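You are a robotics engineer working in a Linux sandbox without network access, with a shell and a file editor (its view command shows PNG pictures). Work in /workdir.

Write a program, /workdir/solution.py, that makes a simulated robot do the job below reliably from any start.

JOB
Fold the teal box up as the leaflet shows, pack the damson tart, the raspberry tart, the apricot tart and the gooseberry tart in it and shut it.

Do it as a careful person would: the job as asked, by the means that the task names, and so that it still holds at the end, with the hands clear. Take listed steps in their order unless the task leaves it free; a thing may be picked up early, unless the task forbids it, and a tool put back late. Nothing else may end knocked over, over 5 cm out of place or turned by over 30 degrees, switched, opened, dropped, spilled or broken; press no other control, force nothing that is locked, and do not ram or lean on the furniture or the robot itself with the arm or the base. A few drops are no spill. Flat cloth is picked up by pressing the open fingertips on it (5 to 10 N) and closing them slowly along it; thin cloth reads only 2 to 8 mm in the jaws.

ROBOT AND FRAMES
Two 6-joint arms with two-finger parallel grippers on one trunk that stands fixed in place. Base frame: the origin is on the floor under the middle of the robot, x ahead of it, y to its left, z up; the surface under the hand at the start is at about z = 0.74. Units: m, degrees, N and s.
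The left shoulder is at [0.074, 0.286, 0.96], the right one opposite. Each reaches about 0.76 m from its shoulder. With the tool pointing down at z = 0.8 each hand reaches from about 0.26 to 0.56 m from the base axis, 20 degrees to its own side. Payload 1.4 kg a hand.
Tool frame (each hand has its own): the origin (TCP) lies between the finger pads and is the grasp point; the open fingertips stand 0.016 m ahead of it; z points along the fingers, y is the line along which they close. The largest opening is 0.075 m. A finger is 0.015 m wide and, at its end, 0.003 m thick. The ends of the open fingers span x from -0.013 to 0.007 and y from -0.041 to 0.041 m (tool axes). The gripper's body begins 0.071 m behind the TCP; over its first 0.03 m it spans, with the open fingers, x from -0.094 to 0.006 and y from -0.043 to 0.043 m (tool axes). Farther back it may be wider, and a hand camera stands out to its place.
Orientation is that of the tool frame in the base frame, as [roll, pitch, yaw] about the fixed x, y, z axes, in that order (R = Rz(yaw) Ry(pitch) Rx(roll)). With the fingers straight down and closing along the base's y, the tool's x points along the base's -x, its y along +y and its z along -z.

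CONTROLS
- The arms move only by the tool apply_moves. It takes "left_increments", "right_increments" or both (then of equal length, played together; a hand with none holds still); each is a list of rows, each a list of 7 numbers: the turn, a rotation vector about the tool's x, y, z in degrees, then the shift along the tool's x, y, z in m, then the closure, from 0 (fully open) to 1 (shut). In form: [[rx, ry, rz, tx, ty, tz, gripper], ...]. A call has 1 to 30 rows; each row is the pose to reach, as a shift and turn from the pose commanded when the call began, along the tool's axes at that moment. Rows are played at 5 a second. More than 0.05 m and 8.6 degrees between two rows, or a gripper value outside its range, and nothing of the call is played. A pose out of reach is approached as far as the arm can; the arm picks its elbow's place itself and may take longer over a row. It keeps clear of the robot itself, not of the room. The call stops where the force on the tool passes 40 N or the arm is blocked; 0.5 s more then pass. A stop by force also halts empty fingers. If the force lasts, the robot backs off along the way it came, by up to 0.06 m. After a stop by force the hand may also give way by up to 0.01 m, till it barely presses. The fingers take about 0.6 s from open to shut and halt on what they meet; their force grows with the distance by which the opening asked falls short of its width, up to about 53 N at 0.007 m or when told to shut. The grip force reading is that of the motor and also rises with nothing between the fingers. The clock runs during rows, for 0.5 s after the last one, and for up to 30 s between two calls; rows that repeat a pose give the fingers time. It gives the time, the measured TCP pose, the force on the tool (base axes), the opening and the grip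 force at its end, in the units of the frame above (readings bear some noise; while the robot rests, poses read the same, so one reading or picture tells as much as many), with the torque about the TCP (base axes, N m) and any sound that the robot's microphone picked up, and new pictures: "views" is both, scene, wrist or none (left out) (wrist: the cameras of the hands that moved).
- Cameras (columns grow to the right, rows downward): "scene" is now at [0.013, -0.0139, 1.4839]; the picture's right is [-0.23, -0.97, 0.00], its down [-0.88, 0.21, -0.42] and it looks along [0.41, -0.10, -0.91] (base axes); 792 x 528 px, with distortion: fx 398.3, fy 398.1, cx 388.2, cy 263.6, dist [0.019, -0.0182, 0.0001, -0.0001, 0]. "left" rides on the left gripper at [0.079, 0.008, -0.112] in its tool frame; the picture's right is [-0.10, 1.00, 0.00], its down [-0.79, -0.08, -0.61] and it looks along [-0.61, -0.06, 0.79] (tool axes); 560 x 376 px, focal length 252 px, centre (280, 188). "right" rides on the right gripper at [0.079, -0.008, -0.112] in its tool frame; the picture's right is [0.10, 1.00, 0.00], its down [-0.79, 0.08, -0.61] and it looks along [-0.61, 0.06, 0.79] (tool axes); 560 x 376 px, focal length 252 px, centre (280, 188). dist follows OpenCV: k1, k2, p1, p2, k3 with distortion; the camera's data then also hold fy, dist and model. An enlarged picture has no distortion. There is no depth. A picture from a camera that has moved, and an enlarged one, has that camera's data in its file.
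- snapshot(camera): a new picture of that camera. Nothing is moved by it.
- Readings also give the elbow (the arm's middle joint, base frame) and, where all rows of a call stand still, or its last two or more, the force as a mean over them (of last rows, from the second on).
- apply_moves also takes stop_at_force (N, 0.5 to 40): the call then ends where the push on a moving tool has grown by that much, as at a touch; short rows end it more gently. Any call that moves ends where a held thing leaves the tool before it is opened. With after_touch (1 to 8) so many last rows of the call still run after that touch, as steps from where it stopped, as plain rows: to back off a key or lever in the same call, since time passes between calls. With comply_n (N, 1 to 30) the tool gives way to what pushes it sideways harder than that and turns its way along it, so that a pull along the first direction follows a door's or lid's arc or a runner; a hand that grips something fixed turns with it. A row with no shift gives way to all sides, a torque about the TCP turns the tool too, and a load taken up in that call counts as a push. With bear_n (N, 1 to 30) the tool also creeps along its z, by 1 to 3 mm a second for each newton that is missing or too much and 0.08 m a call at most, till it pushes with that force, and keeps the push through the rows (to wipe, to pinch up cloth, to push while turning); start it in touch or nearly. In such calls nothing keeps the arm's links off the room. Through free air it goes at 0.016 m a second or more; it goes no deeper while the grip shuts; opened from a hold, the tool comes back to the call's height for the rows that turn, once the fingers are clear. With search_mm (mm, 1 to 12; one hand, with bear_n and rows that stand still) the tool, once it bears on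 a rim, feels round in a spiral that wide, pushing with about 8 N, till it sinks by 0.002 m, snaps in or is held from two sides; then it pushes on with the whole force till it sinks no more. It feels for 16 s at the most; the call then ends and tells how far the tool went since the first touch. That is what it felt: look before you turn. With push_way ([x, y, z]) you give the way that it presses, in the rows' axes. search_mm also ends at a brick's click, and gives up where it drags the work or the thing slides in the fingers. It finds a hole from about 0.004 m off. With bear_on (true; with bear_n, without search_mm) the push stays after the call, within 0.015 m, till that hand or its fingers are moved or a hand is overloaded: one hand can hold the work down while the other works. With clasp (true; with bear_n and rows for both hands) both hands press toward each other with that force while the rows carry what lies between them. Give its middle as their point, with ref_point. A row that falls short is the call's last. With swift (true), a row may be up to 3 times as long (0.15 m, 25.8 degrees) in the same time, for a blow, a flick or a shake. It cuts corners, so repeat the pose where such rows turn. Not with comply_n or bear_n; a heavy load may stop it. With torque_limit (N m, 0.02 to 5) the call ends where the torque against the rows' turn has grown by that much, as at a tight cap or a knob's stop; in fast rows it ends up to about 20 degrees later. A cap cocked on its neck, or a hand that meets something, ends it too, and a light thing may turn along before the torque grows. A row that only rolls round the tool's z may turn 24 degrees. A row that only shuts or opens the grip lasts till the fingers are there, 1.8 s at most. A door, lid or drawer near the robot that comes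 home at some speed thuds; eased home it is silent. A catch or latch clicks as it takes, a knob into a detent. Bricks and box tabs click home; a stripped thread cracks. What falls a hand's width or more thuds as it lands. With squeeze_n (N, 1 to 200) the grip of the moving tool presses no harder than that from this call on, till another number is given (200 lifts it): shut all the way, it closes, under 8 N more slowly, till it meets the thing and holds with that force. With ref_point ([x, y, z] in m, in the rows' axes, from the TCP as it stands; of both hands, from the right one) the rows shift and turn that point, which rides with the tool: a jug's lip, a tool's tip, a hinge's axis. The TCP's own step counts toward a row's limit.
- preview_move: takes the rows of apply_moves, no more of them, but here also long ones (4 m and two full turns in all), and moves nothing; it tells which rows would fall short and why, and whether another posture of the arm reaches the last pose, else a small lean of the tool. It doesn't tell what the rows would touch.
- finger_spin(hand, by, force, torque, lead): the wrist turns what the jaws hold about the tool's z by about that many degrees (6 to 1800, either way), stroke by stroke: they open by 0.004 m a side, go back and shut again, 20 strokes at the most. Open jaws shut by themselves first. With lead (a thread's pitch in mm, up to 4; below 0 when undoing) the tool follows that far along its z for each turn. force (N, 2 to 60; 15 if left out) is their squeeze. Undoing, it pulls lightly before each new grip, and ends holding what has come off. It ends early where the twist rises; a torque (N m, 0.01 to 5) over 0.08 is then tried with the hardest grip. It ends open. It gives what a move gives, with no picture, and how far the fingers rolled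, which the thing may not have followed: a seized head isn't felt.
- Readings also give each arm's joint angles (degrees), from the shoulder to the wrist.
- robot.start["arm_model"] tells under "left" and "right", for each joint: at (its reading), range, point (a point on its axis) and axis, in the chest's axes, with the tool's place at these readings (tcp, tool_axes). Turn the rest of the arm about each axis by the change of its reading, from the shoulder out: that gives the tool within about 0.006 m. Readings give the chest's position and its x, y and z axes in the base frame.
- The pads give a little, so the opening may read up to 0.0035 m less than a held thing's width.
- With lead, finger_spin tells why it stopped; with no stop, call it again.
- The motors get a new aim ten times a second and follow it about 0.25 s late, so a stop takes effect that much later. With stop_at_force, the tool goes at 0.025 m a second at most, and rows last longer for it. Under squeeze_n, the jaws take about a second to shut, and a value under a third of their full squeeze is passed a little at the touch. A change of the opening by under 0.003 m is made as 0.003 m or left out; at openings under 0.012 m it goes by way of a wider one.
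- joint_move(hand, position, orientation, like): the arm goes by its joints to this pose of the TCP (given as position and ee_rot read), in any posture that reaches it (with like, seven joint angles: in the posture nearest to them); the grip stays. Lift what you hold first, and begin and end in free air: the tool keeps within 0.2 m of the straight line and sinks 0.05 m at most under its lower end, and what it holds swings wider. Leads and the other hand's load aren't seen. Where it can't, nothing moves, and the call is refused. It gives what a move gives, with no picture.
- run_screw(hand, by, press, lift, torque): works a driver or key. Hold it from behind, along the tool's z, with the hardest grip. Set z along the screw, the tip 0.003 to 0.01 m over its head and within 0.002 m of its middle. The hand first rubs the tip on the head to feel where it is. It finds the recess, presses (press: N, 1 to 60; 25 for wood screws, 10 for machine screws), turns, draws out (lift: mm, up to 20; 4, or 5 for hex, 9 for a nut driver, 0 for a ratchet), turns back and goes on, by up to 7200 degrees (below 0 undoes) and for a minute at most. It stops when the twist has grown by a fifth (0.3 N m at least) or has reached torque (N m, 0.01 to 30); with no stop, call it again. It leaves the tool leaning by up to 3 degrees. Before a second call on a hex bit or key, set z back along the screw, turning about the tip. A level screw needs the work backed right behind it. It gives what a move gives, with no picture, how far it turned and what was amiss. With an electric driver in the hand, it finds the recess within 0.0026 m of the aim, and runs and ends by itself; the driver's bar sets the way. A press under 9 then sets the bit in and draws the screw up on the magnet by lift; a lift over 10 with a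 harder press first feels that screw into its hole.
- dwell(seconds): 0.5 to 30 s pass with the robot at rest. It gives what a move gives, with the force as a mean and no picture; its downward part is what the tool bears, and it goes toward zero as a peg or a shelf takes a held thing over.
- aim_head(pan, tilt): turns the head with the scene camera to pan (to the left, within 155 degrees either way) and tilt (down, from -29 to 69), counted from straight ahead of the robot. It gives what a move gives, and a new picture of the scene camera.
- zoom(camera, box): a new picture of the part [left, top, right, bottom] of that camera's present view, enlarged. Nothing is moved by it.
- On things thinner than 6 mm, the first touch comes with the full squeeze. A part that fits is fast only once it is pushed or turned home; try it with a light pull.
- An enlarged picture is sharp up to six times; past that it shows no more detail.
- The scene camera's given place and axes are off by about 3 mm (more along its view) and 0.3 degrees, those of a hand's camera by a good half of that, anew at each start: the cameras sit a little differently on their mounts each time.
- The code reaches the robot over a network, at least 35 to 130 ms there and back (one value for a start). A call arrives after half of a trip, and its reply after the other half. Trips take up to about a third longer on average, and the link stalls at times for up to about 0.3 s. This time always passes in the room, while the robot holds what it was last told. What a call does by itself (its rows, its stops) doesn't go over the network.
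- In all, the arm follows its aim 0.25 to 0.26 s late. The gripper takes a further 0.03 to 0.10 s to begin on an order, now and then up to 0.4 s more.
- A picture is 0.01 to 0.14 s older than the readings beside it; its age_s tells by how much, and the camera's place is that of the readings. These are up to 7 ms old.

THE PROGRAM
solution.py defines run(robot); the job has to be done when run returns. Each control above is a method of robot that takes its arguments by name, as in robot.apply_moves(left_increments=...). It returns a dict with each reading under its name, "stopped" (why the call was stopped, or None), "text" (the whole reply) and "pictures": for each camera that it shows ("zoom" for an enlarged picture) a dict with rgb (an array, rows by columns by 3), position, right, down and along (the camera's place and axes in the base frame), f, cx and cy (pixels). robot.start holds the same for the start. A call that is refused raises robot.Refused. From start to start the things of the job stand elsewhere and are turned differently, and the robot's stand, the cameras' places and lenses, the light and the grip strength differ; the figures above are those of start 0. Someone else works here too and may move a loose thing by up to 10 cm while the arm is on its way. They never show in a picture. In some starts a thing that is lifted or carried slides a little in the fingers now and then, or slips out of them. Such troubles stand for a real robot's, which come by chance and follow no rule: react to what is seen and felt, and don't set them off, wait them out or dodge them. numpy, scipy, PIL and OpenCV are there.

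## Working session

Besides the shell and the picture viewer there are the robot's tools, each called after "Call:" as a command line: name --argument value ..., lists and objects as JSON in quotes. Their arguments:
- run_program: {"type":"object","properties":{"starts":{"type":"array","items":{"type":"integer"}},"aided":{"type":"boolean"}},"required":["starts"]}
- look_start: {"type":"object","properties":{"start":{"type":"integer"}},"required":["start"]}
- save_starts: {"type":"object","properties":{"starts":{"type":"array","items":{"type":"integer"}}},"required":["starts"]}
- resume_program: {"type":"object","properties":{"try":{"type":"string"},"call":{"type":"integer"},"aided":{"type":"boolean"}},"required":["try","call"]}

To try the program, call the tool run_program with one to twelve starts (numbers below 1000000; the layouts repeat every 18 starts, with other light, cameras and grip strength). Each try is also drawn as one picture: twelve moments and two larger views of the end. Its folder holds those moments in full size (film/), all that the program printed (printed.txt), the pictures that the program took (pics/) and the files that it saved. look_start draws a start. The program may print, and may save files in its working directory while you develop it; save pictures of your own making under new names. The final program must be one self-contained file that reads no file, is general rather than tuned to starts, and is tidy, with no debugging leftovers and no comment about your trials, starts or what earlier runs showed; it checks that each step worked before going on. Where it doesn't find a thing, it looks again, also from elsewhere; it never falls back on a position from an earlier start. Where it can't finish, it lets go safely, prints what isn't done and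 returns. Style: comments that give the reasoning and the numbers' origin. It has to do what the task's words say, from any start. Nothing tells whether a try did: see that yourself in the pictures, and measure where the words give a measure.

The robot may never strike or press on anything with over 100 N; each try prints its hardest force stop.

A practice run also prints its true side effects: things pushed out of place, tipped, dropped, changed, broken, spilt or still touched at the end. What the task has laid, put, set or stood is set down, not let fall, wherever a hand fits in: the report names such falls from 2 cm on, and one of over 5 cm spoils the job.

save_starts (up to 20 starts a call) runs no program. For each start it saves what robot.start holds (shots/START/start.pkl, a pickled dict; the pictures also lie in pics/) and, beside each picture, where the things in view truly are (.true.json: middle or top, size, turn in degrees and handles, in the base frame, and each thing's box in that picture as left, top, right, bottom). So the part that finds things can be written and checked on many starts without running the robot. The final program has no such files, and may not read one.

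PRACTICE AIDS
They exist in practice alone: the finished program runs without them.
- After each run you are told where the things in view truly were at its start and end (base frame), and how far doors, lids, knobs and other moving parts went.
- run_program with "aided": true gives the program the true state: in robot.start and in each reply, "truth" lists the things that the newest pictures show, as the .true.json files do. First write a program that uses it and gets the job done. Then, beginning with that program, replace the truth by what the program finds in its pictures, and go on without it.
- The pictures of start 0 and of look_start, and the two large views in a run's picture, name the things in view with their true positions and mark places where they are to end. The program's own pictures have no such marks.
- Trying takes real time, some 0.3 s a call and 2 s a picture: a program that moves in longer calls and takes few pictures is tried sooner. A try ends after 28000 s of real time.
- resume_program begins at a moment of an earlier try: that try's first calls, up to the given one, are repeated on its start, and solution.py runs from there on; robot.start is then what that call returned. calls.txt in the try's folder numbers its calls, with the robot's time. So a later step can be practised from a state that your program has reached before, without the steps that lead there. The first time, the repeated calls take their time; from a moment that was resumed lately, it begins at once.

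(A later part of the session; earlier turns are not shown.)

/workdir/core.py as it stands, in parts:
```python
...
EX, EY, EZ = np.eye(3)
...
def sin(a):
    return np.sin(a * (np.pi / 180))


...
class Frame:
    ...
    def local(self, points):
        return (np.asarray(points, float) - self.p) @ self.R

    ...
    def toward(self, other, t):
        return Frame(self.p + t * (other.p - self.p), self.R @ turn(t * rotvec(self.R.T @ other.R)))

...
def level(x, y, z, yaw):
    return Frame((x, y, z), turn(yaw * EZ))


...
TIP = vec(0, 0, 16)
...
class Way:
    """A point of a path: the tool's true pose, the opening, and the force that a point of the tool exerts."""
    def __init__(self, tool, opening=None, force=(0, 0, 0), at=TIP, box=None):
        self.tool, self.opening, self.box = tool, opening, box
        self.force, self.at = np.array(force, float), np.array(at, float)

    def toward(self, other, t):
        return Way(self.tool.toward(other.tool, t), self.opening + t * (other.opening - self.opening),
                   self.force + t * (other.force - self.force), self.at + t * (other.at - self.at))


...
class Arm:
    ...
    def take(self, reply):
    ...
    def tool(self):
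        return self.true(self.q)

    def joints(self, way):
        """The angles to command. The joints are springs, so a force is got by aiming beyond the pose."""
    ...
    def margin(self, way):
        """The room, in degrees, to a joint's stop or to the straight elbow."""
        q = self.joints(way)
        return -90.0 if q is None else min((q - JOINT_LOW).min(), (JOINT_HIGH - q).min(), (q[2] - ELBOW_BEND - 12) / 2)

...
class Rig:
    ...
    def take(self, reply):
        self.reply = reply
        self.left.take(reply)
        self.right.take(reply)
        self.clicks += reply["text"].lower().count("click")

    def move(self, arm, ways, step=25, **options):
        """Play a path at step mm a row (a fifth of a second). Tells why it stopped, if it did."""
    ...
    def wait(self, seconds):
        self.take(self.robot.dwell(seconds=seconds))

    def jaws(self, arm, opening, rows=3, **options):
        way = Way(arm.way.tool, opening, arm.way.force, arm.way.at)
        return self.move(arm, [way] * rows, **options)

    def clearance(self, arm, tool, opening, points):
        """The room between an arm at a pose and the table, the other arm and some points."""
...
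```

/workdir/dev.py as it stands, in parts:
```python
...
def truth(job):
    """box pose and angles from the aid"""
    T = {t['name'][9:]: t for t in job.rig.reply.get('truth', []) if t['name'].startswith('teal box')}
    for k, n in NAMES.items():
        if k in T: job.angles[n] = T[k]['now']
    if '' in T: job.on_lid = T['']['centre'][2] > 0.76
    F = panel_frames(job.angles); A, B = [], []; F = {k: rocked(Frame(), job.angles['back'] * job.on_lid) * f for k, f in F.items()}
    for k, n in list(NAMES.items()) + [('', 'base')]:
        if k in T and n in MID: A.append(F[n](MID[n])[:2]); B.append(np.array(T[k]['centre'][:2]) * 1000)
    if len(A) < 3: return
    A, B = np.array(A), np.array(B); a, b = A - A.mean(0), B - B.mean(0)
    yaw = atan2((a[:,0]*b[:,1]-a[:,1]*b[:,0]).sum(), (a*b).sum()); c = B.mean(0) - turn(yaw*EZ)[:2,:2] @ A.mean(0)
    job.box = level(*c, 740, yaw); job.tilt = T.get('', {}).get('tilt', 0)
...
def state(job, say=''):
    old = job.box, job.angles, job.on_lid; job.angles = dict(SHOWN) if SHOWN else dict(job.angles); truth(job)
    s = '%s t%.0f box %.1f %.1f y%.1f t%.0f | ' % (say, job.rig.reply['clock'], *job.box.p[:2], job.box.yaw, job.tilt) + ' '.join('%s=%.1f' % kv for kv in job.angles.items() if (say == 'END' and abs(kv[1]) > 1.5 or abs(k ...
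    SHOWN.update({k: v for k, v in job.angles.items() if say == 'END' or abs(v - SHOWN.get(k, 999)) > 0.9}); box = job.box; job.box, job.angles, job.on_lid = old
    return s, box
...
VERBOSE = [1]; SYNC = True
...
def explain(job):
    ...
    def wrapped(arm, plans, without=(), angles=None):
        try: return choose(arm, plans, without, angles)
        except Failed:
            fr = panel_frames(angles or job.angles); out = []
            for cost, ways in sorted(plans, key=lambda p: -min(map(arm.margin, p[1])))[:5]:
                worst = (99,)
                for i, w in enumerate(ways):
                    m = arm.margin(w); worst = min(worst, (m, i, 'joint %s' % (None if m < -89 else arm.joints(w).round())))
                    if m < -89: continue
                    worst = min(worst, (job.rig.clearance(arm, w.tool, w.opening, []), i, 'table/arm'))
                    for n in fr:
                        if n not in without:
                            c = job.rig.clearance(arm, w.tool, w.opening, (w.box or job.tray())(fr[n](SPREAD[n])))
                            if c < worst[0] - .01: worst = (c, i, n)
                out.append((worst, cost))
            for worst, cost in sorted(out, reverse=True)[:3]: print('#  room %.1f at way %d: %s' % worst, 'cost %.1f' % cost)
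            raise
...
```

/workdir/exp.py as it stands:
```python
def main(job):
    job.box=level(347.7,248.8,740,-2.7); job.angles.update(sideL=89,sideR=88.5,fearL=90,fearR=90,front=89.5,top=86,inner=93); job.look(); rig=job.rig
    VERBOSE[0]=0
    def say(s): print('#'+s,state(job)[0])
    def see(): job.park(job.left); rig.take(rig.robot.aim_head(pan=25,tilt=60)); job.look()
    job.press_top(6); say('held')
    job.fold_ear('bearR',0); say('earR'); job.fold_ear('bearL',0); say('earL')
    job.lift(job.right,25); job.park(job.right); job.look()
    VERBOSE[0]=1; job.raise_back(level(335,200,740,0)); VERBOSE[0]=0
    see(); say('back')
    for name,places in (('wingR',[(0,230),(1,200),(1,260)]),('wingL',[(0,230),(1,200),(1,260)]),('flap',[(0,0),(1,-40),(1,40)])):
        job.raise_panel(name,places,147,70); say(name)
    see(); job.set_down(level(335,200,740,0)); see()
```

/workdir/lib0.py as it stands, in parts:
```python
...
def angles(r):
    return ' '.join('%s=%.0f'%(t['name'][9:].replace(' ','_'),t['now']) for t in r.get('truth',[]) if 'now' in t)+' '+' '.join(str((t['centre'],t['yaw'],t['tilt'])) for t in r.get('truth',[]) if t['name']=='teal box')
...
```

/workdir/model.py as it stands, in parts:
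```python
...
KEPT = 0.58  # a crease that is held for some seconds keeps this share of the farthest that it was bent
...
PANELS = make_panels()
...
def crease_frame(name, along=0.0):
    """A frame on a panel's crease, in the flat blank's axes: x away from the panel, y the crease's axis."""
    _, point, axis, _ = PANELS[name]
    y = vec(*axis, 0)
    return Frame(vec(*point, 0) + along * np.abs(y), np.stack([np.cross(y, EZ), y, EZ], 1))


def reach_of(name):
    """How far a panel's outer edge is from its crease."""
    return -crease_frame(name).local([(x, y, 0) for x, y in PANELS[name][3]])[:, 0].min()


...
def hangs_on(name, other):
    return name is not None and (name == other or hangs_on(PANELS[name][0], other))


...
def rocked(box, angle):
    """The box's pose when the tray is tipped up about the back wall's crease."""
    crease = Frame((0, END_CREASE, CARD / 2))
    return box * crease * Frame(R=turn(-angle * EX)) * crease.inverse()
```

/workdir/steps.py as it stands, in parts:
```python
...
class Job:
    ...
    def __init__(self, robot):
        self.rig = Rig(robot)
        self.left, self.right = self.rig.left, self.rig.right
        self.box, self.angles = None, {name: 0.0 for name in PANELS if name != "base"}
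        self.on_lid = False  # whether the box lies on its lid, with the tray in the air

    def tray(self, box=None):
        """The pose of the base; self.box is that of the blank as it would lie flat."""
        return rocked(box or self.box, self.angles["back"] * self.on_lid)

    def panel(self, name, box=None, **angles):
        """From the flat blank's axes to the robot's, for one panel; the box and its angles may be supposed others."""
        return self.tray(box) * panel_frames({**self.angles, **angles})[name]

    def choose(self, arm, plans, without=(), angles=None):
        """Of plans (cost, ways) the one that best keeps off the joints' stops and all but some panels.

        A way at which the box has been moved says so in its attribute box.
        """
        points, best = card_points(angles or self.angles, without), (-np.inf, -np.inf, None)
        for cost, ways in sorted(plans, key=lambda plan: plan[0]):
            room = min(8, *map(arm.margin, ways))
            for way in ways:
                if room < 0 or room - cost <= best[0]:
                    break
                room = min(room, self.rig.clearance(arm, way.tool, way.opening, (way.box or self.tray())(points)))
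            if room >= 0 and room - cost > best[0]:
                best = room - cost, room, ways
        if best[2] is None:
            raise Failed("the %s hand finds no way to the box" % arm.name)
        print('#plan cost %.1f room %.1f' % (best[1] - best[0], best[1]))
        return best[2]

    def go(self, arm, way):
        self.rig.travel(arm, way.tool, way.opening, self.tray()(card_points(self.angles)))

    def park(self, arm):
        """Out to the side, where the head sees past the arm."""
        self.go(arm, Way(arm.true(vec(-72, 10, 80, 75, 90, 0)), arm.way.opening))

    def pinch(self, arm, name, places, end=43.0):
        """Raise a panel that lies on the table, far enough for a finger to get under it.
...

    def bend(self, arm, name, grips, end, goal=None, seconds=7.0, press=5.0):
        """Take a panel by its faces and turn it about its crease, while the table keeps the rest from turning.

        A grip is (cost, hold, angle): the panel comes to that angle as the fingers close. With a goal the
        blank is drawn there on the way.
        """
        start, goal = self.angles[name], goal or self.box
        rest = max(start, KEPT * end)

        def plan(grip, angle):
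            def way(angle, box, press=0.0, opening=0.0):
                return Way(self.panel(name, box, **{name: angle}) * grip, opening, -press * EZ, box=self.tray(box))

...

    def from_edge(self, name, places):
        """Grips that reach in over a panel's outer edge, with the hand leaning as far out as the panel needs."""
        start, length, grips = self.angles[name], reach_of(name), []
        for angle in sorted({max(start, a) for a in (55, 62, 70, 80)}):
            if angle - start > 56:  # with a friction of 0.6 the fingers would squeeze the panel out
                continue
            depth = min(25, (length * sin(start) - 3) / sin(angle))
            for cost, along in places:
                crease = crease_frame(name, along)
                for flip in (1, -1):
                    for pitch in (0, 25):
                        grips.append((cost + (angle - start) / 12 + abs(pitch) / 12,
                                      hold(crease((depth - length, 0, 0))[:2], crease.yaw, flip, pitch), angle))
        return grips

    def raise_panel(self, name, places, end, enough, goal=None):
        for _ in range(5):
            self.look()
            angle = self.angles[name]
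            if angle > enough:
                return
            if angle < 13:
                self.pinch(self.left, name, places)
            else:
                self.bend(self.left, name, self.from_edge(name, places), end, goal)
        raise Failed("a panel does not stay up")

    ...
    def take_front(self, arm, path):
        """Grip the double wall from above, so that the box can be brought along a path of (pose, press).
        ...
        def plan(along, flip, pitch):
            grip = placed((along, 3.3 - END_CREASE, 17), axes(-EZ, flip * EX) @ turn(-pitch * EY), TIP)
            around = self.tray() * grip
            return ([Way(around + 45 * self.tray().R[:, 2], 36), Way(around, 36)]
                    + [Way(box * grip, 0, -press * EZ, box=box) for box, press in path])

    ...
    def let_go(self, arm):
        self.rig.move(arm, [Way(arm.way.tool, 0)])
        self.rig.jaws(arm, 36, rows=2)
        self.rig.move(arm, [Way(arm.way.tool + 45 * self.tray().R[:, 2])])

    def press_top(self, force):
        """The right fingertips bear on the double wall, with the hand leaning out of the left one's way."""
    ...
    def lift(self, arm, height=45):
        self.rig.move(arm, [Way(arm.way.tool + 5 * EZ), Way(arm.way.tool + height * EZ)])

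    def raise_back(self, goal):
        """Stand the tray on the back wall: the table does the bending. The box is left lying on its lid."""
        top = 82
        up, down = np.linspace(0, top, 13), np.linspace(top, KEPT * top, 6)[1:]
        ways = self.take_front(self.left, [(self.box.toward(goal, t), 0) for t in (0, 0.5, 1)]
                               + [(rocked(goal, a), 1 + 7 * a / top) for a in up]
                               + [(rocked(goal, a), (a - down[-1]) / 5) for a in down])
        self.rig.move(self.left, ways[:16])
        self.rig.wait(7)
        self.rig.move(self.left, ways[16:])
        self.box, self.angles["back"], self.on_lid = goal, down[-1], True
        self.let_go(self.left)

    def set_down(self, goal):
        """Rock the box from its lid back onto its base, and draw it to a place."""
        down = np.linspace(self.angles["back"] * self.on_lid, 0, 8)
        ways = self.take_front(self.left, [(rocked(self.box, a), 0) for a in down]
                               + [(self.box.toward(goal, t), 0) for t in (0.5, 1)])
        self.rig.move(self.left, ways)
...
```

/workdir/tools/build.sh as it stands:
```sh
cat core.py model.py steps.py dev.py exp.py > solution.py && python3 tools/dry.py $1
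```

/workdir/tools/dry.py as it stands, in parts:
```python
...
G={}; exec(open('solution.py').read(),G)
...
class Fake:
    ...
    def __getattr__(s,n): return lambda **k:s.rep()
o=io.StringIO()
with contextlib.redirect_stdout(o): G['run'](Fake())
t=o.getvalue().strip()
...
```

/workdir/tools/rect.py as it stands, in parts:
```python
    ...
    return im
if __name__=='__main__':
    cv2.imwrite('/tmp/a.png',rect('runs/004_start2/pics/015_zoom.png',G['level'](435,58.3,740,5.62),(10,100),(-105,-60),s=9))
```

View /tmp/a.png

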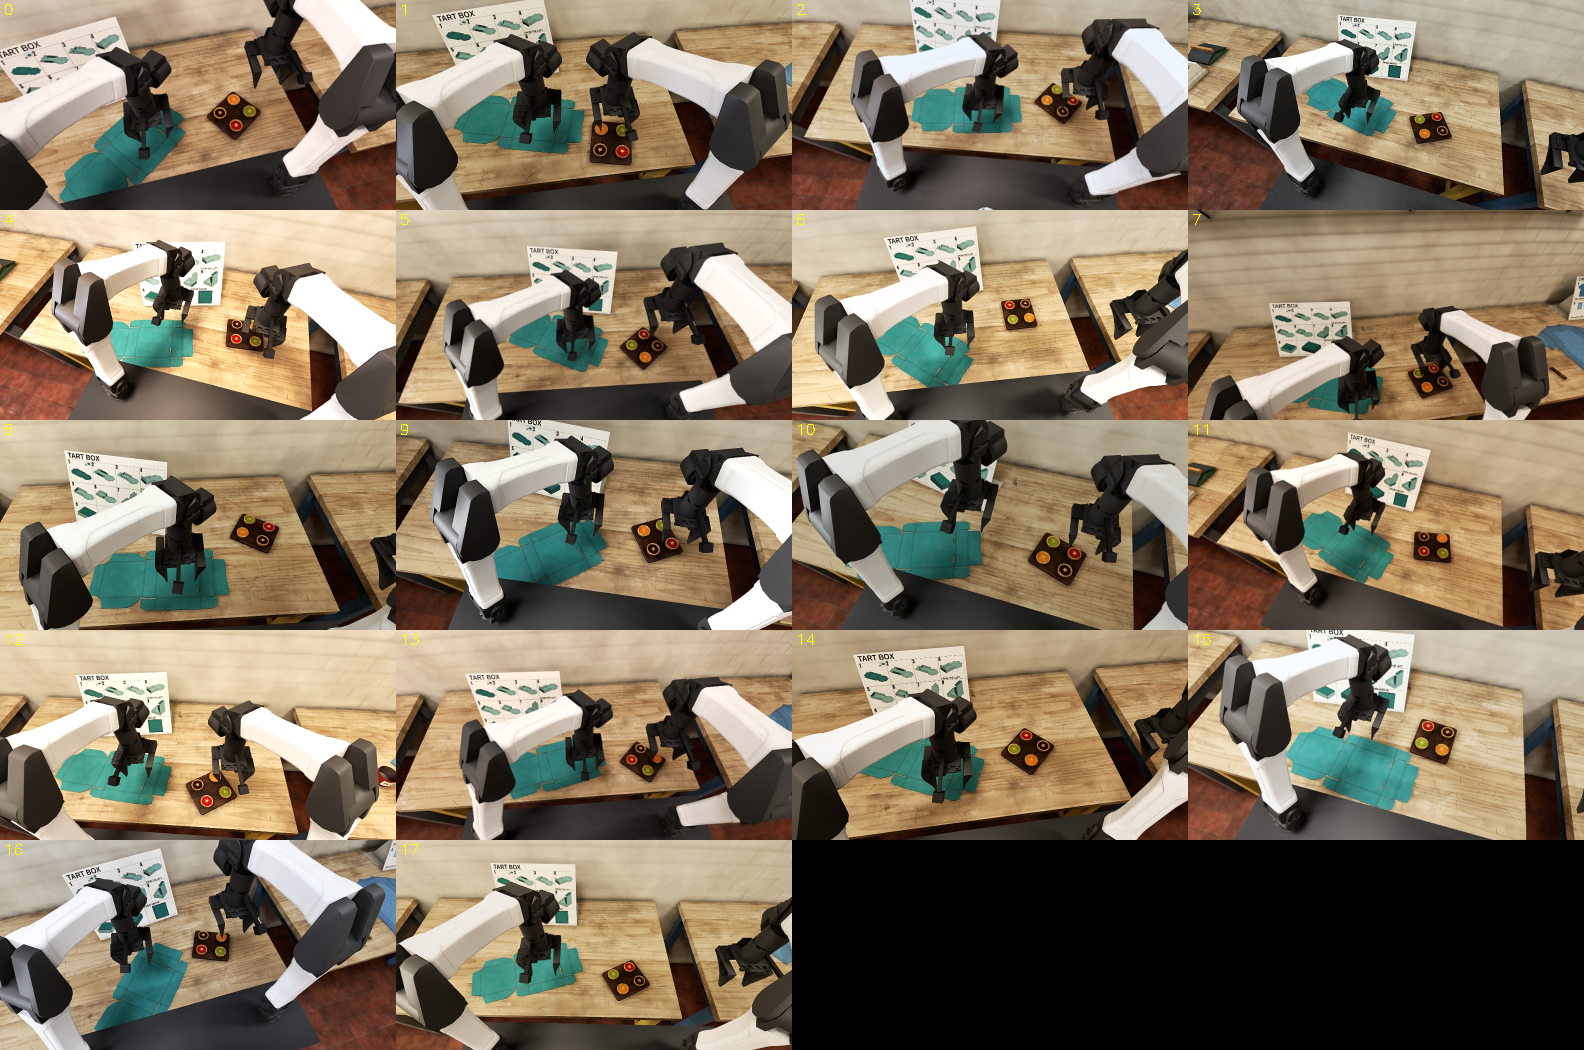

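```bash
cd /workdir; python3 - <<'E'
s=open('steps.py').read()
s=s.replace('''        self.on_lid = False  # whether the box lies on its lid, with the tray in the air

    def tray(self, box=None):
        """The pose of the base; self.box is that of the blank as it would lie flat."""
        return rocked(box or self.box, self.angles["back"] * self.on_lid)
''','').replace("return self.tray(box) * panel_frames","return (box or self.box) * panel_frames").replace("self.tray()","self.box").replace("box=self.tray(box))","box=box)")
a=s.index("    def bend("); b=s.index("    def from_edge(")
s=s[:a]+'''    def bend(self, arm, name, grips, end, goal=None, press=5.0):
        """Take a panel by its faces and turn it about its crease, while the table keeps the rest from turning.

        A grip is (cost, hold, angle): the panel comes to that angle as the fingers close. With a goal the
        box is drawn there on the way. A lid that stands up is laid on the table meanwhile, by rocking the box.
        """
        start, goal = self.angles[name], goal or self.box
        rest = max(start, KEPT * end)
        rock = self.angles["back"] + self.angles["lid"] if PANELS[name][0] == "lid" else 0

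        def plan(grip, angle):
            def way(angle, box, press=0.0, opening=0.0):
                return Way(self.panel(name, box, **{name: angle}) * grip, opening, -press * EZ, box=box)

            # The panel lies aslant between the open fingers, its edge on the outer pad.
            slant, aligned = angle - start, way(angle, self.box).tool
            crease = crease_frame(name)
            edge = crease((-reach_of(name), crease.local(grip(TIP))[1], 0))
            depth = min(np.linalg.norm(edge - grip(TIP)), 30)
            opening = depth * abs(np.tan(np.radians(slant))) + 24
            inward = self.panel(name, **{name: angle}).R @ EZ
            shift = self.panel(name)(edge) - self.panel(name, **{name: angle})(edge) + inward * (opening / 2 - 12)
            around, upright, off = aligned + shift, max(angle, min(end, 80)), way(rest, goal, opening=40.0)
            return ([Way(around + -(depth + 15) * around.R[:, 2], opening), Way(around, opening), Way(around, opening - 16),
                     way(angle, self.box, press / 2 * (not rock)), way(upright, self.box, press / 2 * (not rock))]
                    + [way(upright, rocked(self.box.toward(goal, t), t * rock), t * press / 3) for t in (0.25, 0.5, 0.75, 1)]
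                    + [way(a, rocked(goal, rock), press) for a in np.linspace(upright, end, 7)[1:]]
                    + [way(a, rocked(goal, rock)) for a in np.linspace(end, rest, 5)[1:]]
                    + [way(rest, rocked(goal, t * rock)) for t in (0.67, 0.33, 0) if rock]
                    + [off, Way(off.tool + -(depth + 15) * off.tool.R[:, 2], 40.0, box=goal)])

        ways = self.choose(arm, [(cost, plan(grip, angle)) for cost, grip, angle in grips],
                           [other for other in PANELS if hangs_on(other, name)])
        rig = self.rig
        self.go(arm, ways[0])
        rig.move(arm, ways[1:3], step=10, squeeze_n=self.GRIP)
        rig.jaws(arm, 0, rows=1)
        rig.move(arm, ways[3:15], step=18)
        rig.wait(7)
        rig.move(arm, ways[15:-2])
        rig.jaws(arm, 40, rows=2)
        rig.move(arm, ways[-1:])
        self.box, self.angles[name] = goal, rest

'''+s[b:]
s=s.replace('''        start, length, grips = self.angles[name], reach_of(name), []
        for angle in sorted({max(start, a) for a in (55, 62, 70, 80)}):''','''        start, length, grips = self.angles[name], reach_of(name), []
        aloft = PANELS[name][0] == "lid"
        for angle in sorted({max(start, a) for a in ((25, 40, 55, 70) if aloft else (55, 62, 70, 80))}):''').replace("depth = min(25, (length * sin(start) - 3) / sin(angle))","depth = 23 if aloft else min(25, (length * sin(start) - 3) / sin(angle))").replace("for pitch in (0, 25):","for pitch in (-20, 0, 20, 35) if aloft else (0, 25):")
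s=s.replace("            if angle < 13:\n","            if angle < 13 and PANELS[name][0] == \"base\":\n")
a=s.index("    def raise_back(")
s=s[:a]+'''    def raise_back(self, goal):
        """Stand the tray on the back wall and set it down again: the table does the bending, and the lid comes up."""
        top = 82
        up, down = np.linspace(0, top, 13), np.linspace(top, 0, 13)[1:]
        ways = self.take_front(self.left, [(self.box.toward(goal, t), 0) for t in (0, 0.5, 1)]
                               + [(rocked(goal, a), 1 + 7 * a / top) for a in up]
                               + [(rocked(goal, a), max(a - 35, 0) / 6) for a in down])
        self.rig.move(self.left, ways[:16])
        self.rig.wait(7)
        self.rig.move(self.left, ways[16:])
        self.box, self.angles["back"] = goal, 33.0
        self.let_go(self.left)

    def shift_box(self, goal):
        self.rig.move(self.left, self.take_front(self.left, [(self.box.toward(goal, t), 0) for t in np.linspace(0, 1, 5)]))
        self.box = goal
        self.let_go(self.left)
'''
open('steps.py','w').write(s)
s=open('dev.py').read()
s=s.replace("job.tray()","job.box").replace("    if '' in T: job.on_lid = T['']['centre'][2] > 0.76\n","    tilt = T.get('', {}).get('tilt', 0) if T.get('', {}).get('centre', [0,0,0])[2] > 0.75 and job.angles['back'] > 10 else 0\n").replace("job.angles['back'] * job.on_lid","tilt").replace(", job.on_lid","")
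open('dev.py','w').write(s)
E
cat > /tmp/scan.py <<'E'
import numpy as np,io,contextlib,sys
sys.argv=['x']; src=open('tools/dry.py').read(); exec(src[:src.index('o=io.StringIO()')])
class Stop(Exception): pass
def trial(f):
    o=io.StringIO()
    try:
        with contextlib.redirect_stdout(o): f()
    except Stop: t=o.getvalue().split(); return '%4s/%3s'%(t[2],t[4])
    except G['Failed']: return '   -    '
job=G['Job'](Fake()); job.angles.update(sideL=89,sideR=88.5,fearL=90,fearR=90,front=89.5,top=86,inner=93,bearL=85,bearR=85,back=33)
def stop(*a): raise Stop
job.go=stop
if __name__=='__main__':
 for yaw in (-10,0,10,20):
  for x in (315,335,360):
   row=''
   for y in (150,200,250):
    job.box=G['level'](x,y,740,yaw)
    for name,places in (('wingR',[(0,230),(0,200),(1,260)]),('wingL',[(0,230),(0,200),(1,260)]),('flap',[(0,0),(1,-40)])):
        row+=trial(lambda:job.bend(job.left,name,job.from_edge(name,places),147))+' '
    row+='| '
   print(yaw,x,row)
E
cat core.py model.py steps.py dev.py exp.py > solution.py; time python3 /tmp/scan.py
```

```text
-10 315    -        -      3.3/6.9 |    -        -      3.8/6.4 |    -        -      5.0/4.3 | 
-10 335    -        -      3.3/6.9 |    -        -      4.3/6.0 |    -        -      5.0/4.3 | 
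-10 360    -        -      3.8/7.2 |    -        -      4.8/4.8 |    -        -      5.0/4.3 | 
0 315    -        -      3.3/6.9 |    -        -      3.3/6.9 |    -        -      4.3/6.9 | 
0 335    -        -      3.3/6.9 |    -        -      3.3/6.9 |    -        -      4.3/6.9 | 
0 360    -        -      3.3/6.9 |    -        -      3.3/6.9 |    -        -      3.8/4.9 | 
10 315  7.5/0.6  2.1/2.4  2.1/7.6 |    -      2.1/3.9  3.3/6.9 |    -      3.1/2.3  3.3/6.9 | 
10 335    -      2.1/6.3  2.1/7.6 |    -        -      3.3/6.9 |    -        -      3.3/6.9 | 
10 360    -      4.6/2.4  2.1/7.6 |    -        -      3.3/6.9 |    -        -      3.3/6.9 | 
20 315    -        -      2.1/7.6 |    -      3.8/2.4  2.1/7.6 |    -      2.1/3.4  3.3/6.9 | 
20 335  7.5/1.5  2.1/1.4  2.1/7.6 |    -      2.1/2.2  2.1/7.6 |    -      2.1/2.4  3.3/6.9 | 
20 360    -      2.1/6.3  2.1/7.6 |    -      2.1/6.4  2.1/7.6 |    -        -      3.3/6.9 | 
real	0m53.001s
user	0m52.966s
sys	0m0.115s
```

```bash
cd /workdir; cat > /tmp/s2.py <<'E'
exec(open('/tmp/scan.py').read().split("if __name__")[0])
g=G; np.set_printoptions(precision=0)
def why(arm,ways,without):
    fr=g['panel_frames'](job.angles); worst=(99,)
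    for i,w in enumerate(ways):
        m=arm.margin(w); q=arm.joints(w)
        if q is None: return (-90,i,'reach')
        worst=min(worst,(m,i,'q%d'%(1+np.argmin(np.minimum(q-g['JOINT_LOW'],g['JOINT_HIGH']-q)))))
        worst=min(worst,(job.rig.clearance(arm,w.tool,w.opening,[]),i,'table'))
        for n in fr:
            if n not in without: worst=min(worst,(g['hand_gap'](w.tool.local((w.box or job.box)(fr[n](g['SPREAD'][n]))),w.opening).min(),i,n))
    return worst
def ch(arm,plans,without=(),angles=None):
    r=[(why(arm,w,without),c) for c,w in plans]
    for x,c in sorted(r,key=lambda t:-t[0][0])[:4]: print('   %.1f way %d %s'%x,c)
    raise Stop
job.choose=ch
for pose in ((335,200,740,0),(345,200,740,15)):
  for name in ('wingR','wingL'):
    job.box=g['level'](*pose); print(pose,name); grips=[]
    for angle in (35,55):
      for along in (195,230,260):
        c=g['crease_frame'](name,along)
        for flip in (1,-1):
          for pitch in (-20,0,20,40,55): grips.append(((angle,along,flip,pitch),g['hold'](c((23-40.2,0,0))[:2],c.yaw,flip,pitch),angle))
    try: job.bend(job.left,name,grips,147)
    except Stop: pass
E
python3 /tmp/s2.py
```

```text
(335, 200, 740, 0) wingR
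   -21.6 way 0 q4 (55, 195, 1, -20)
   -31.8 way 14 q6 (55, 195, -1, 40)
   -58.1 way 13 q6 (55, 195, -1, 55)
   -90.0 way 0 reach (35, 195, 1, -20)
(335, 200, 740, 0) wingL
   -3.6 way 14 q4 (55, 260, -1, 0)
   -5.6 way 1 q3 (55, 230, -1, 0)
   -6.6 way 1 q3 (35, 260, -1, 0)
   -9.1 way 14 table (35, 195, -1, -20)
(345, 200, 740, 15) wingR
   -9.2 way 0 q4 (55, 195, 1, -20)
   -10.0 way 14 q6 (55, 195, -1, 40)
   -12.8 way 0 q4 (55, 230, 1, -20)
   -12.8 way 0 q4 (55, 195, -1, 20)
(345, 200, 740, 15) wingL
   -0.7 way 1 q3 (55, 230, 1, 0)
   -4.4 way 1 q3 (35, 230, 1, 0)
   -5.0 way 0 q2 (55, 260, -1, 0)
   -5.6 way 1 q3 (55, 260, 1, 0)
```

```bash
cd /workdir; cat > /tmp/s3.py <<'E'
exec(open('/tmp/scan.py').read().split("if __name__")[0])
from multiprocessing import Pool
L=G['level']
def one(a):
    name,pose,goal=a; job.box=L(pose[0],pose[1],740,pose[2])
    return trial(lambda:job.bend(job.left,name,job.from_edge(name,[(0,195),(0,225),(0.5,255)]),147,L(goal[0],goal[1],740,goal[2])))
with Pool(8) as p:
  print('far: yaw 20,30,40 per y=150,200,250')
  for x in (320,345,370):
    r=p.map(one,[('wingR',(x,y,yaw),(370,y,10)) for y in (150,200,250) for yaw in (20,30,40)]); print(x,*r)
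  print('near: yaw -10,0,10,20 per y')
  for x in (360,385,410):
    r=p.map(one,[('wingL',(x,y,yaw),(x,y,yaw)) for y in (150,200,250) for yaw in (0,10,20)]); print(x,*r)
E
nproc; time python3 /tmp/s3.py
```

```text
2
far: yaw 20,30,40 per y=150,200,250
320  7.5/3.6  6.2/3.2  6.8/4.7    -      6.2/3.3  6.2/4.7    -      6.2/0.3  6.2/4.7
345  7.5/2.9  7.5/3.6  6.8/4.6    -        -      6.2/4.7    -        -      6.2/1.0
370    -      7.5/3.6  6.2/2.5    -        -      6.2/0.2    -        -        -    
near: yaw -10,0,10,20 per y
360    -      4.6/2.4  2.1/6.8    -        -      2.1/7.0    -        -        -    
385    -      4.6/0.8  2.1/7.7    -        -      3.3/1.9    -        -        -    
410    -        -      2.6/4.1    -        -      3.3/0.6    -        -        -    
real	0m16.480s
user	0m29.148s
sys	0m0.347s
```

```bash
cd /workdir; cat > /tmp/s4.py <<'E'
exec(open('/tmp/scan.py').read().split("if __name__")[0])
from multiprocessing import Pool
L=G['level']
def one(a):
    name,pose,start,back=a; job.box=L(pose[0],pose[1],740,pose[2]); job.angles[name]=start; job.angles['back']=back
    grips=[]
    for angle in sorted({start+45,start+56}):
      for along in (195,225,255):
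        c=G['crease_frame'](name,along)
        for flip in (1,-1):
          for pitch in (-20,0,20,35): grips.append((abs(pitch)/12,G['hold'](c((20-40.2,0,0))[:2],c.yaw,flip,pitch),angle))
    r=trial(lambda:job.bend(job.left,name,grips,147)); job.angles[name]=0; return r
with Pool(2) as p:
  for start,back in ((16,0),(16,33),(30,33)):
   print('start',start,'back',back,' (far near) for y=150,200,250')
   for x,yaw in ((330,0),(350,0),(340,15),(360,15)):
    r=p.map(one,[(n,(x,y,yaw),start,back) for y in (150,200,250) for n in ('wingR','wingL')]); print(x,yaw,*r)
E
time python3 /tmp/s4.py
```

```text
start 16 back 0  (far near) for y=150,200,250
330 0  0.0/2.2  0.0/2.8  0.0/2.2  0.0/1.8  0.0/2.2  1.7/4.7
350 0  0.0/2.2  0.0/1.1  0.0/2.2  0.0/0.5  0.0/2.2  1.7/1.1
340 15  2.9/2.9    -      0.0/2.2  0.0/5.0  0.0/2.2  0.0/4.0
360 15  2.9/1.2  0.0/1.2  0.0/2.2  0.0/3.8  0.0/2.2  0.0/2.2
start 16 back 33  (far near) for y=150,200,250
330 0  0.0/2.2  0.0/2.2  0.0/2.2  0.0/1.8  0.0/2.2    -    
350 0  1.7/1.2  0.0/0.8  0.0/2.2  1.7/1.2  0.0/2.2  1.7/0.5
340 15  2.9/2.2  0.0/5.0  0.0/2.2  0.0/5.0  0.0/2.2  0.0/2.2
360 15  2.9/1.2  0.0/7.7  0.0/1.1  0.0/6.7  0.0/2.2  0.0/2.2
start 30 back 33  (far near) for y=150,200,250
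330 0  0.0/5.8  0.0/5.2  0.0/8.0  1.7/4.8  0.0/8.0  1.7/2.5
350 0  1.7/5.9  0.0/0.8  0.0/8.0  1.7/1.3  0.0/8.0  1.7/1.1
340 15  2.9/2.2  0.0/5.0  0.0/7.3  0.0/7.7  0.0/8.0  0.0/5.9
360 15  2.9/4.8  0.0/7.7  0.0/4.1  0.0/6.7  0.0/7.4  0.0/3.3
real	0m13.992s
user	0m27.031s
sys	0m0.107s
```

```bash
cd /workdir; cat > /tmp/s5.py <<'E'
exec(open('/tmp/scan.py').read().split("if __name__")[0])
from multiprocessing import Pool
L=G['level']; g=G; arm=job.left; Way=g['Way']
def room(tool,pts,o=0):
    m=arm.margin(Way(tool))
    return m if m<0 else min(m,job.rig.clearance(arm,tool,o,pts)+3)
def one(a):
    name,pose,start=a; box=job.box=L(pose[0],pose[1],740,pose[2]); best=(0,)
    ang=dict(job.angles); pts=box(g['card_points'](ang,[name]))
    for along in (195,225,255,268):
      c=g['crease_frame'](name,along)
      for flip in (1,-1):
        for pitch in (-70,-55,-40,-20,0,20,40,55,70,90):
          if abs(pitch)>40 and along<260: continue
          grip=g['hold'](c((20-40.2,0,0))[:2],c.yaw,flip,pitch)
          for first in (start,start+25,start+50):
            t=job.panel(name,**{name:first})*grip
            if min(room(t,pts,40),room(t+-35*t.R[:,2],pts,40))<3: continue
            top=first
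            for a in np.arange(first+7,155,7):
                if room(job.panel(name,**{name:a})*grip,pts)<3: break
                top=a
            best=max(best,(min(top,150),-abs(pitch),pitch,flip,along,first))
    return '%3d p%3d f%2d a%d @%d |'%(best[0],*best[2:]) if best[0] else '   -   |'
with Pool(2) as p:
  for start in (0,40):
   print('start',start,' (far near) for y=160,240')
   for x,yaw in ((330,0),(355,0),(345,15)):
    r=p.map(one,[(n,(x,y,yaw),start) for y in (160,240) for n in ('wingR','wingL')]); print(x,yaw,*r)
E
time python3 /tmp/s5.py
```

```text
start 0  (far near) for y=160,240
330 0    -   | 137 p-40 f-1 a268 @25 |    -   | 140 p-20 f-1 a195 @0 |
355 0    -   | 134 p-20 f-1 a225 @50 |    -   | 134 p-20 f-1 a195 @50 |
345 15    -   | 141 p-40 f-1 a268 @50 |    -   | 137 p-40 f-1 a268 @25 |
start 40  (far near) for y=160,240
330 0 150 p  0 f 1 a268 @90 | 149 p 40 f 1 a195 @65 | 150 p  0 f 1 a268 @90 | 139 p  0 f 1 a225 @90 |
355 0 150 p  0 f 1 a268 @90 | 146 p 40 f 1 a195 @90 | 150 p  0 f 1 a268 @90 | 139 p 40 f 1 a195 @90 |
345 15 146 p  0 f-1 a225 @90 | 149 p 20 f 1 a195 @65 | 146 p  0 f 1 a268 @90 | 146 p 20 f 1 a195 @90 |
real	0m4.449s
user	0m7.014s
sys	0m0.080s
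```

```bash
cd /workdir
python3 - <<'E'
s=open('steps.py').read()
s=s.replace("((25, 40, 55, 70) if aloft else (55, 62, 70, 80))","((40, 55, 62, 70, 80) if aloft else (55, 62, 70, 80))").replace("depth = 23 if aloft","depth = 20 if aloft")
open('steps.py','w').write(s)
E
cat > exp.py <<'E'
def main(job):
    job.box=level(349.2,250,740,-3.4); job.angles.update(sideL=89,sideR=88.5,fearL=90,fearR=90,front=89.5,top=86,inner=93,bearR=85,bearL=88); job.look(); rig=job.rig
    VERBOSE[0]=0
    def say(s): print('#'+s,state(job)[0])
    def see(): job.park(job.left); rig.take(rig.robot.aim_head(pan=25,tilt=60)); job.look()
    W=[(0,225),(0.5,195),(0.5,255)]
    for name in ('wingR','wingL'): job.pinch(job.left,name,W); say(name); job.look()
    job.raise_back(level(345,200,740,12))
    see(); say('back')
    for name,places in (('wingR',W),('wingL',W),('flap',[(0,0),(1,-40),(1,40)])):
        job.bend(job.left,name,job.from_edge(name,places),148); say(name); see(); say(name)
E
time sh tools/build.sh
```

```text
#plan cost 0.0 room 8.0
#wingR  t15 box 349.2 250.0 y-3.4 t0 | 
#plan cost 0.0 room 8.0
#wingL  t29 box 349.2 250.0 y-3.4 t0 | 
#plan cost 1.2 room 8.0
#back  t58 box 345.0 200.0 y12.0 t0 | 
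#plan cost 4.8 room 4.4
#wingR  t78 box 345.0 200.0 y12.0 t0 | 
#wingR  t84 box 345.0 200.0 y12.0 t0 | 
#plan cost 4.3 room 3.9
#wingL  t108 box 345.0 200.0 y12.0 t0 | 
#wingL  t117 box 345.0 200.0 y12.0 t0 | 
#plan cost 4.3 room 7.3
#flap  t135 box 345.0 200.0 y12.0 t0 | 
#flap  t141 box 345.0 200.0 y12.0 t0 | 
END t141 box 345.0 200.0 y12.0 t0 | front=89.5 top=86.0 inner=93.0 sideR=88.5 fearR=90.0 bearR=85.0 wingR=18.0 sideL=89.0 fearL=90.0 bearL=88.0
real	0m3.799s
user	0m3.663s
sys	0m0.095s
```

Call:
resume_program --try "044_start2" --call 125 --aided true

```text
start 2: the program ran to its end; ended at 527 s after 60 calls; force stops 0; side effects: none; picture: runs/045_start2/film.png
truly, at the start (base frame, m): teal box middle [0.435, 0.058, 0.741], turned 6.0 degrees; damson tart middle [0.435, -0.321, 0.761], turned -39.0 degrees; teal box inside top [0.435, 0.06, 0.743], turned 6.0 degrees; raspberry tart middle [0.501, -0.374, 0.761], turned -16.0 degrees; apricot tart middle [0.492, -0.251, 0.761], turned 7.0 degrees; gooseberry tart middle [0.557, -0.304, 0.761], turned 30.0 degrees; teal box left side middle [0.33, 0.048, 0.741], turned to 0.0 degrees (shut 90.0, open 0.0); teal box left front ear middle [0.341, -0.064, 0.741], turned to -0.0 degrees (shut 90.0, open 0.0); teal box left back ear middle [0.319, 0.158, 0.741], turned to 0.0 degrees (shut 90.0, open 0.0); teal box front wall middle [0.446, -0.052, 0.741], turned to -0.0 degrees (shut 90.0, open 0.0); teal box back wall middle [0.424, 0.169, 0.741], turned to -0.0 degrees (shut 90.0, open 0.0); cooling board middle [0.496, -0.312, 0.746], turned -39.0 degrees; teal box wall top middle [0.448, -0.079, 0.741], turned to -0.0 degrees (shut 90.0, open 0.0); teal box inner wall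 middle [0.451, -0.106, 0.741], turned to 0.0 degrees (shut 90.0, open 0.0); teal box left lid wing middle [0.319, 0.268, 0.741], turned to 0.0 degrees (shut 90.0, open 0.0); teal box right side middle [0.54, 0.069, 0.741], turned to 0.0 degrees (shut 90.0, open 0.0)
truly, at the end (base frame, m): teal box middle [0.351, 0.196, 0.741], turned 11.0 degrees; damson tart middle [0.435, -0.321, 0.761], turned -39.0 degrees; teal box inside top [0.35, 0.198, 0.743], turned 11.0 degrees; raspberry tart middle [0.501, -0.374, 0.761], turned -16.0 degrees; apricot tart middle [0.492, -0.251, 0.761], turned 7.0 degrees; gooseberry tart middle [0.557, -0.304, 0.761], turned 30.0 degrees; teal box lid flap middle [0.293, 0.486, 0.84], turned to 1.2 degrees (shut 90.0, open 0.0); cooling board middle [0.496, -0.312, 0.746], turned -39.0 degrees; teal box left lid wing middle [0.218, 0.378, 0.803], turned to 17.2 degrees (shut 90.0, open 0.0); teal box lid middle [0.311, 0.396, 0.797], turned to -1.9 degrees (shut 90.0, open 0.0); teal box right lid wing middle [0.389, 0.407, 0.815], turned to 83.9 degrees (shut 90.0, open 0.0); teal box back wall middle [0.329, 0.302, 0.752], turned to 26.6 degrees (shut 90.0, open 0.0); teal box left back ear middle [0.28, 0.268, 0.766], turned to 88.1 degrees (shut 90.0, open 0.0)
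truly, parts that move: teal box left side turns from 90 (shut) to 0 (open) degrees: 0 at the start, 0 to 90.9 on the way, 89.5 at the end; teal box left front ear turns from 90 (shut) to 0 (open) degrees: -0 at the start, -0 to -0 on the way, -0 at the end; teal box left back ear turns from 90 (shut) to 0 (open) degrees: 0 at the start, 0 to 150.7 on the way, 88.1 at the end; teal box front wall turns from 90 (shut) to 0 (open) degrees: -0 at the start, -0 to 90.5 on the way, 89.4 at the end; teal box back wall turns from 90 (shut) to 0 (open) degrees: -0 at the start, -0.5 to 76.6 on the way, 26.6 at the end; teal box wall top turns from 90 (shut) to 0 (open) degrees: -0 at the start, -0 to 86.9 on the way, 83.7 at the end; teal box inner wall turns from 90 (shut) to 0 (open) degrees: 0 at the start, 0 to 0 on the way, 0 at the end; teal box left lid wing turns from 90 (shut) to 0 (open) degrees: 0 at the start, 0 to 42.5 on the way, 17.2 at the end
#plan cost 0.0 room 8.0
#wingR  t356 box 349.3 250.2 y-3.1 t0 | 
#plan cost 0.0 room 8.0
#wingL  t375 box 347.8 250.2 y-3.1 t0 | wingL=17.2
#plan cost 1.2 room 8.0
#back  t415 box 347.9 199.1 y12.1 t0 | back=30.6 lid=-1.1
#plan cost 4.9 room 3.7
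#wingR  t447 box 350.1 196.5 y11.3 t0 | back=27.2 flap=1.4 wingR=84.0
#wingR  t453 box 349.9 196.6 y11.3 t0 | 
#plan cost 4.9 room 4.0
#wingL  t486 box 350.8 196.5 y11.4 t0 | 
#wingL  t493 box 350.4 196.4 y11.3 t0 | 
#plan cost 4.2 room 7.3
#flap  t521 box 350.8 196.1 y11.3 t0 | 
#flap  t527 box 350.3 196.0 y11.2 t0 | 
END t527 box 350.3 196.0 y11.2 t0 | front=89.4 top=85.8 inner=93.0 back=26.6 lid=-1.9 sideR=89.6 fearR=90.0 bearR=85.1 wingR=83.9 sideL=89.5 fearL=90.0 bearL=88.1 wingL=17.2
```

```bash
cd /workdir; sed -n '126,190p' runs/045_start2/calls.txt | awk '{printf "%s:%s:%s ", $1,$2,substr($4,1,2)}'; python3 - <<'E'
import cv2,glob,numpy as np
fs=sorted(glob.glob('runs/045_start2/film/*.png')); print([f.split('/')[-1] for f in fs])
ims=[cv2.resize(cv2.imread(f)[60:380,100:500],(400,320)) for f in fs[6:12]]
cv2.imwrite('/tmp/a.png',np.vstack([np.hstack(ims[:3]),np.hstack(ims[3:])]))
E
```

```text
126:334.2:jo 127:335.0:jo 128:340.9:ap 129:343.2:ap 130:344.4:ap 131:350.0:ap 132:352.5:ap 133:354.3:ap 134:355.8:ap 135:359.3:ap 136:362.2:ap 137:363.5:ap 138:369.1:ap 139:371.7:ap 140:373.4:ap 141:375.0:ap 142:381.9:ap 143:383.0:ap 144:384.4:ap 145:386.3:ap 146:390.7:ap 147:398.3:dw 148:401.6:ap 149:402.4:ap 150:403.6:ap 151:404.7:ap 152:411.4:ap 153:414.1:ap 154:415.4:ai 155:422.5:ap 156:424.7:ap 157:427.3:ap 158:432.8:ap 159:440.4:dw 160:444.4:ap 161:445.6:ap 162:446.7:ap 163:452.1:ap 164:453.3:ai 165:460.8:ap 166:462.2:ap 167:463.4:ap 168:466.1:ap 169:471.5:ap 170:479.2:dw 171:483.2:ap 172:484.5:ap 173:485.6:ap 174:491.4:ap 175:492.6:ai 176:496.3:ap 177:498.7:ap 178:500.4:ap 179:506.8:ap 180:514.4:dw 181:518.5:ap 182:519.9:ap 183:521.0:ap 184:525.8:ap 185:527.0:ai ['00_250s.png', '01_263s.png', '02_301s.png', '03_320s.png', '04_359s.png', '05_382s.png', '06_415s.png',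 '07_440s.png', '08_479s.png', '09_493s.png', '10_527s.png', '11_527s.png']
```

View /tmp/a.png

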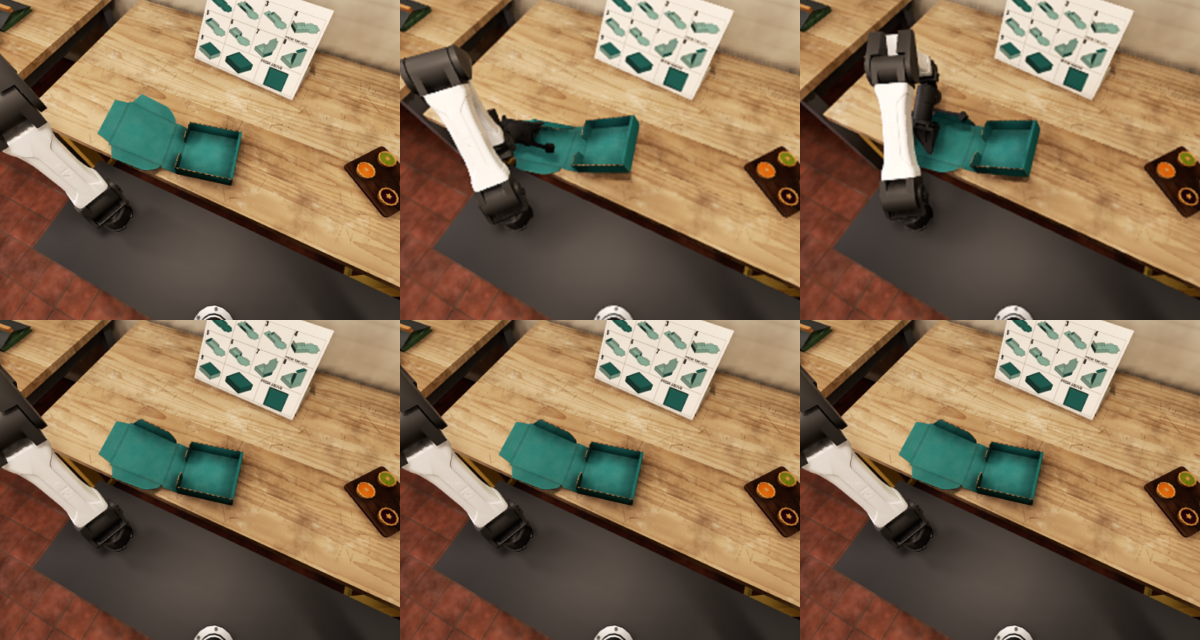

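```bash
cd /workdir
python3 - <<'E'
s=open('steps.py').read()
s=s.replace('''if PANELS[name][0] == "lid" else 0''','''if name == "flap" else 0''')
s=s.replace("((40, 55, 62, 70, 80) if aloft else","((0, 10, 20) if name == 'flap' else (25, 40, 55, 62, 70, 80) if aloft else").replace("for pitch in (-20, 0, 20, 35) if aloft","for pitch in (-35, -20, 0, 20, 35) if aloft")
open('steps.py','w').write(s)
E
cat > exp.py <<'E'
def main(job):
    job.box=level(348,199,740,12); job.angles.update(sideL=89,sideR=88.5,fearL=90,fearR=90,front=89.5,top=86,inner=93,bearR=85,bearL=88,wingL=17,wingR=17,back=31); job.look(); rig=job.rig
    VERBOSE[0]=0
    def say(s): print('#'+s,state(job)[0])
    def see(): job.park(job.left); rig.take(rig.robot.aim_head(pan=25,tilt=60)); job.look()
    W=[(0,225),(0.5,195),(0.5,255)]
    job.press_top(10)
    for name in ('wingR','wingL'):
        job.bend(job.left,name,job.from_edge(name,W),148,press=0); say(name); job.look()
    job.lift(job.right,25); job.park(job.right); see(); say('wings')
    job.bend(job.left,'flap',job.from_edge('flap',[(0,0),(1,-40),(1,40)]),148); see(); say('flap')
E
time sh tools/build.sh
```

```text
#plan cost 0.0 room 8.0
#plan cost 4.9 room 0.2
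#MARGIN left 0.2 [-32.2   4.9 174.8 -65.3  86.9  53. ]
#wingR  t31 box 348.0 199.0 y12.0 t0 | 
#plan cost 6.1 room 2.5
#wingL  t53 box 348.0 199.0 y12.0 t0 | 
#wings  t71 box 348.0 199.0 y12.0 t0 | 
#plan cost 2.7 room 5.3
#flap  t96 box 348.0 199.0 y12.0 t0 | 
END t96 box 348.0 199.0 y12.0 t0 | front=89.5 top=86.0 inner=93.0 back=31.0 sideR=88.5 fearR=90.0 bearR=85.0 wingR=85.8 sideL=89.0 fearL=90.0 bearL=88.0 wingL=17.0
real	0m3.842s
user	0m3.826s
sys	0m0.088s
```

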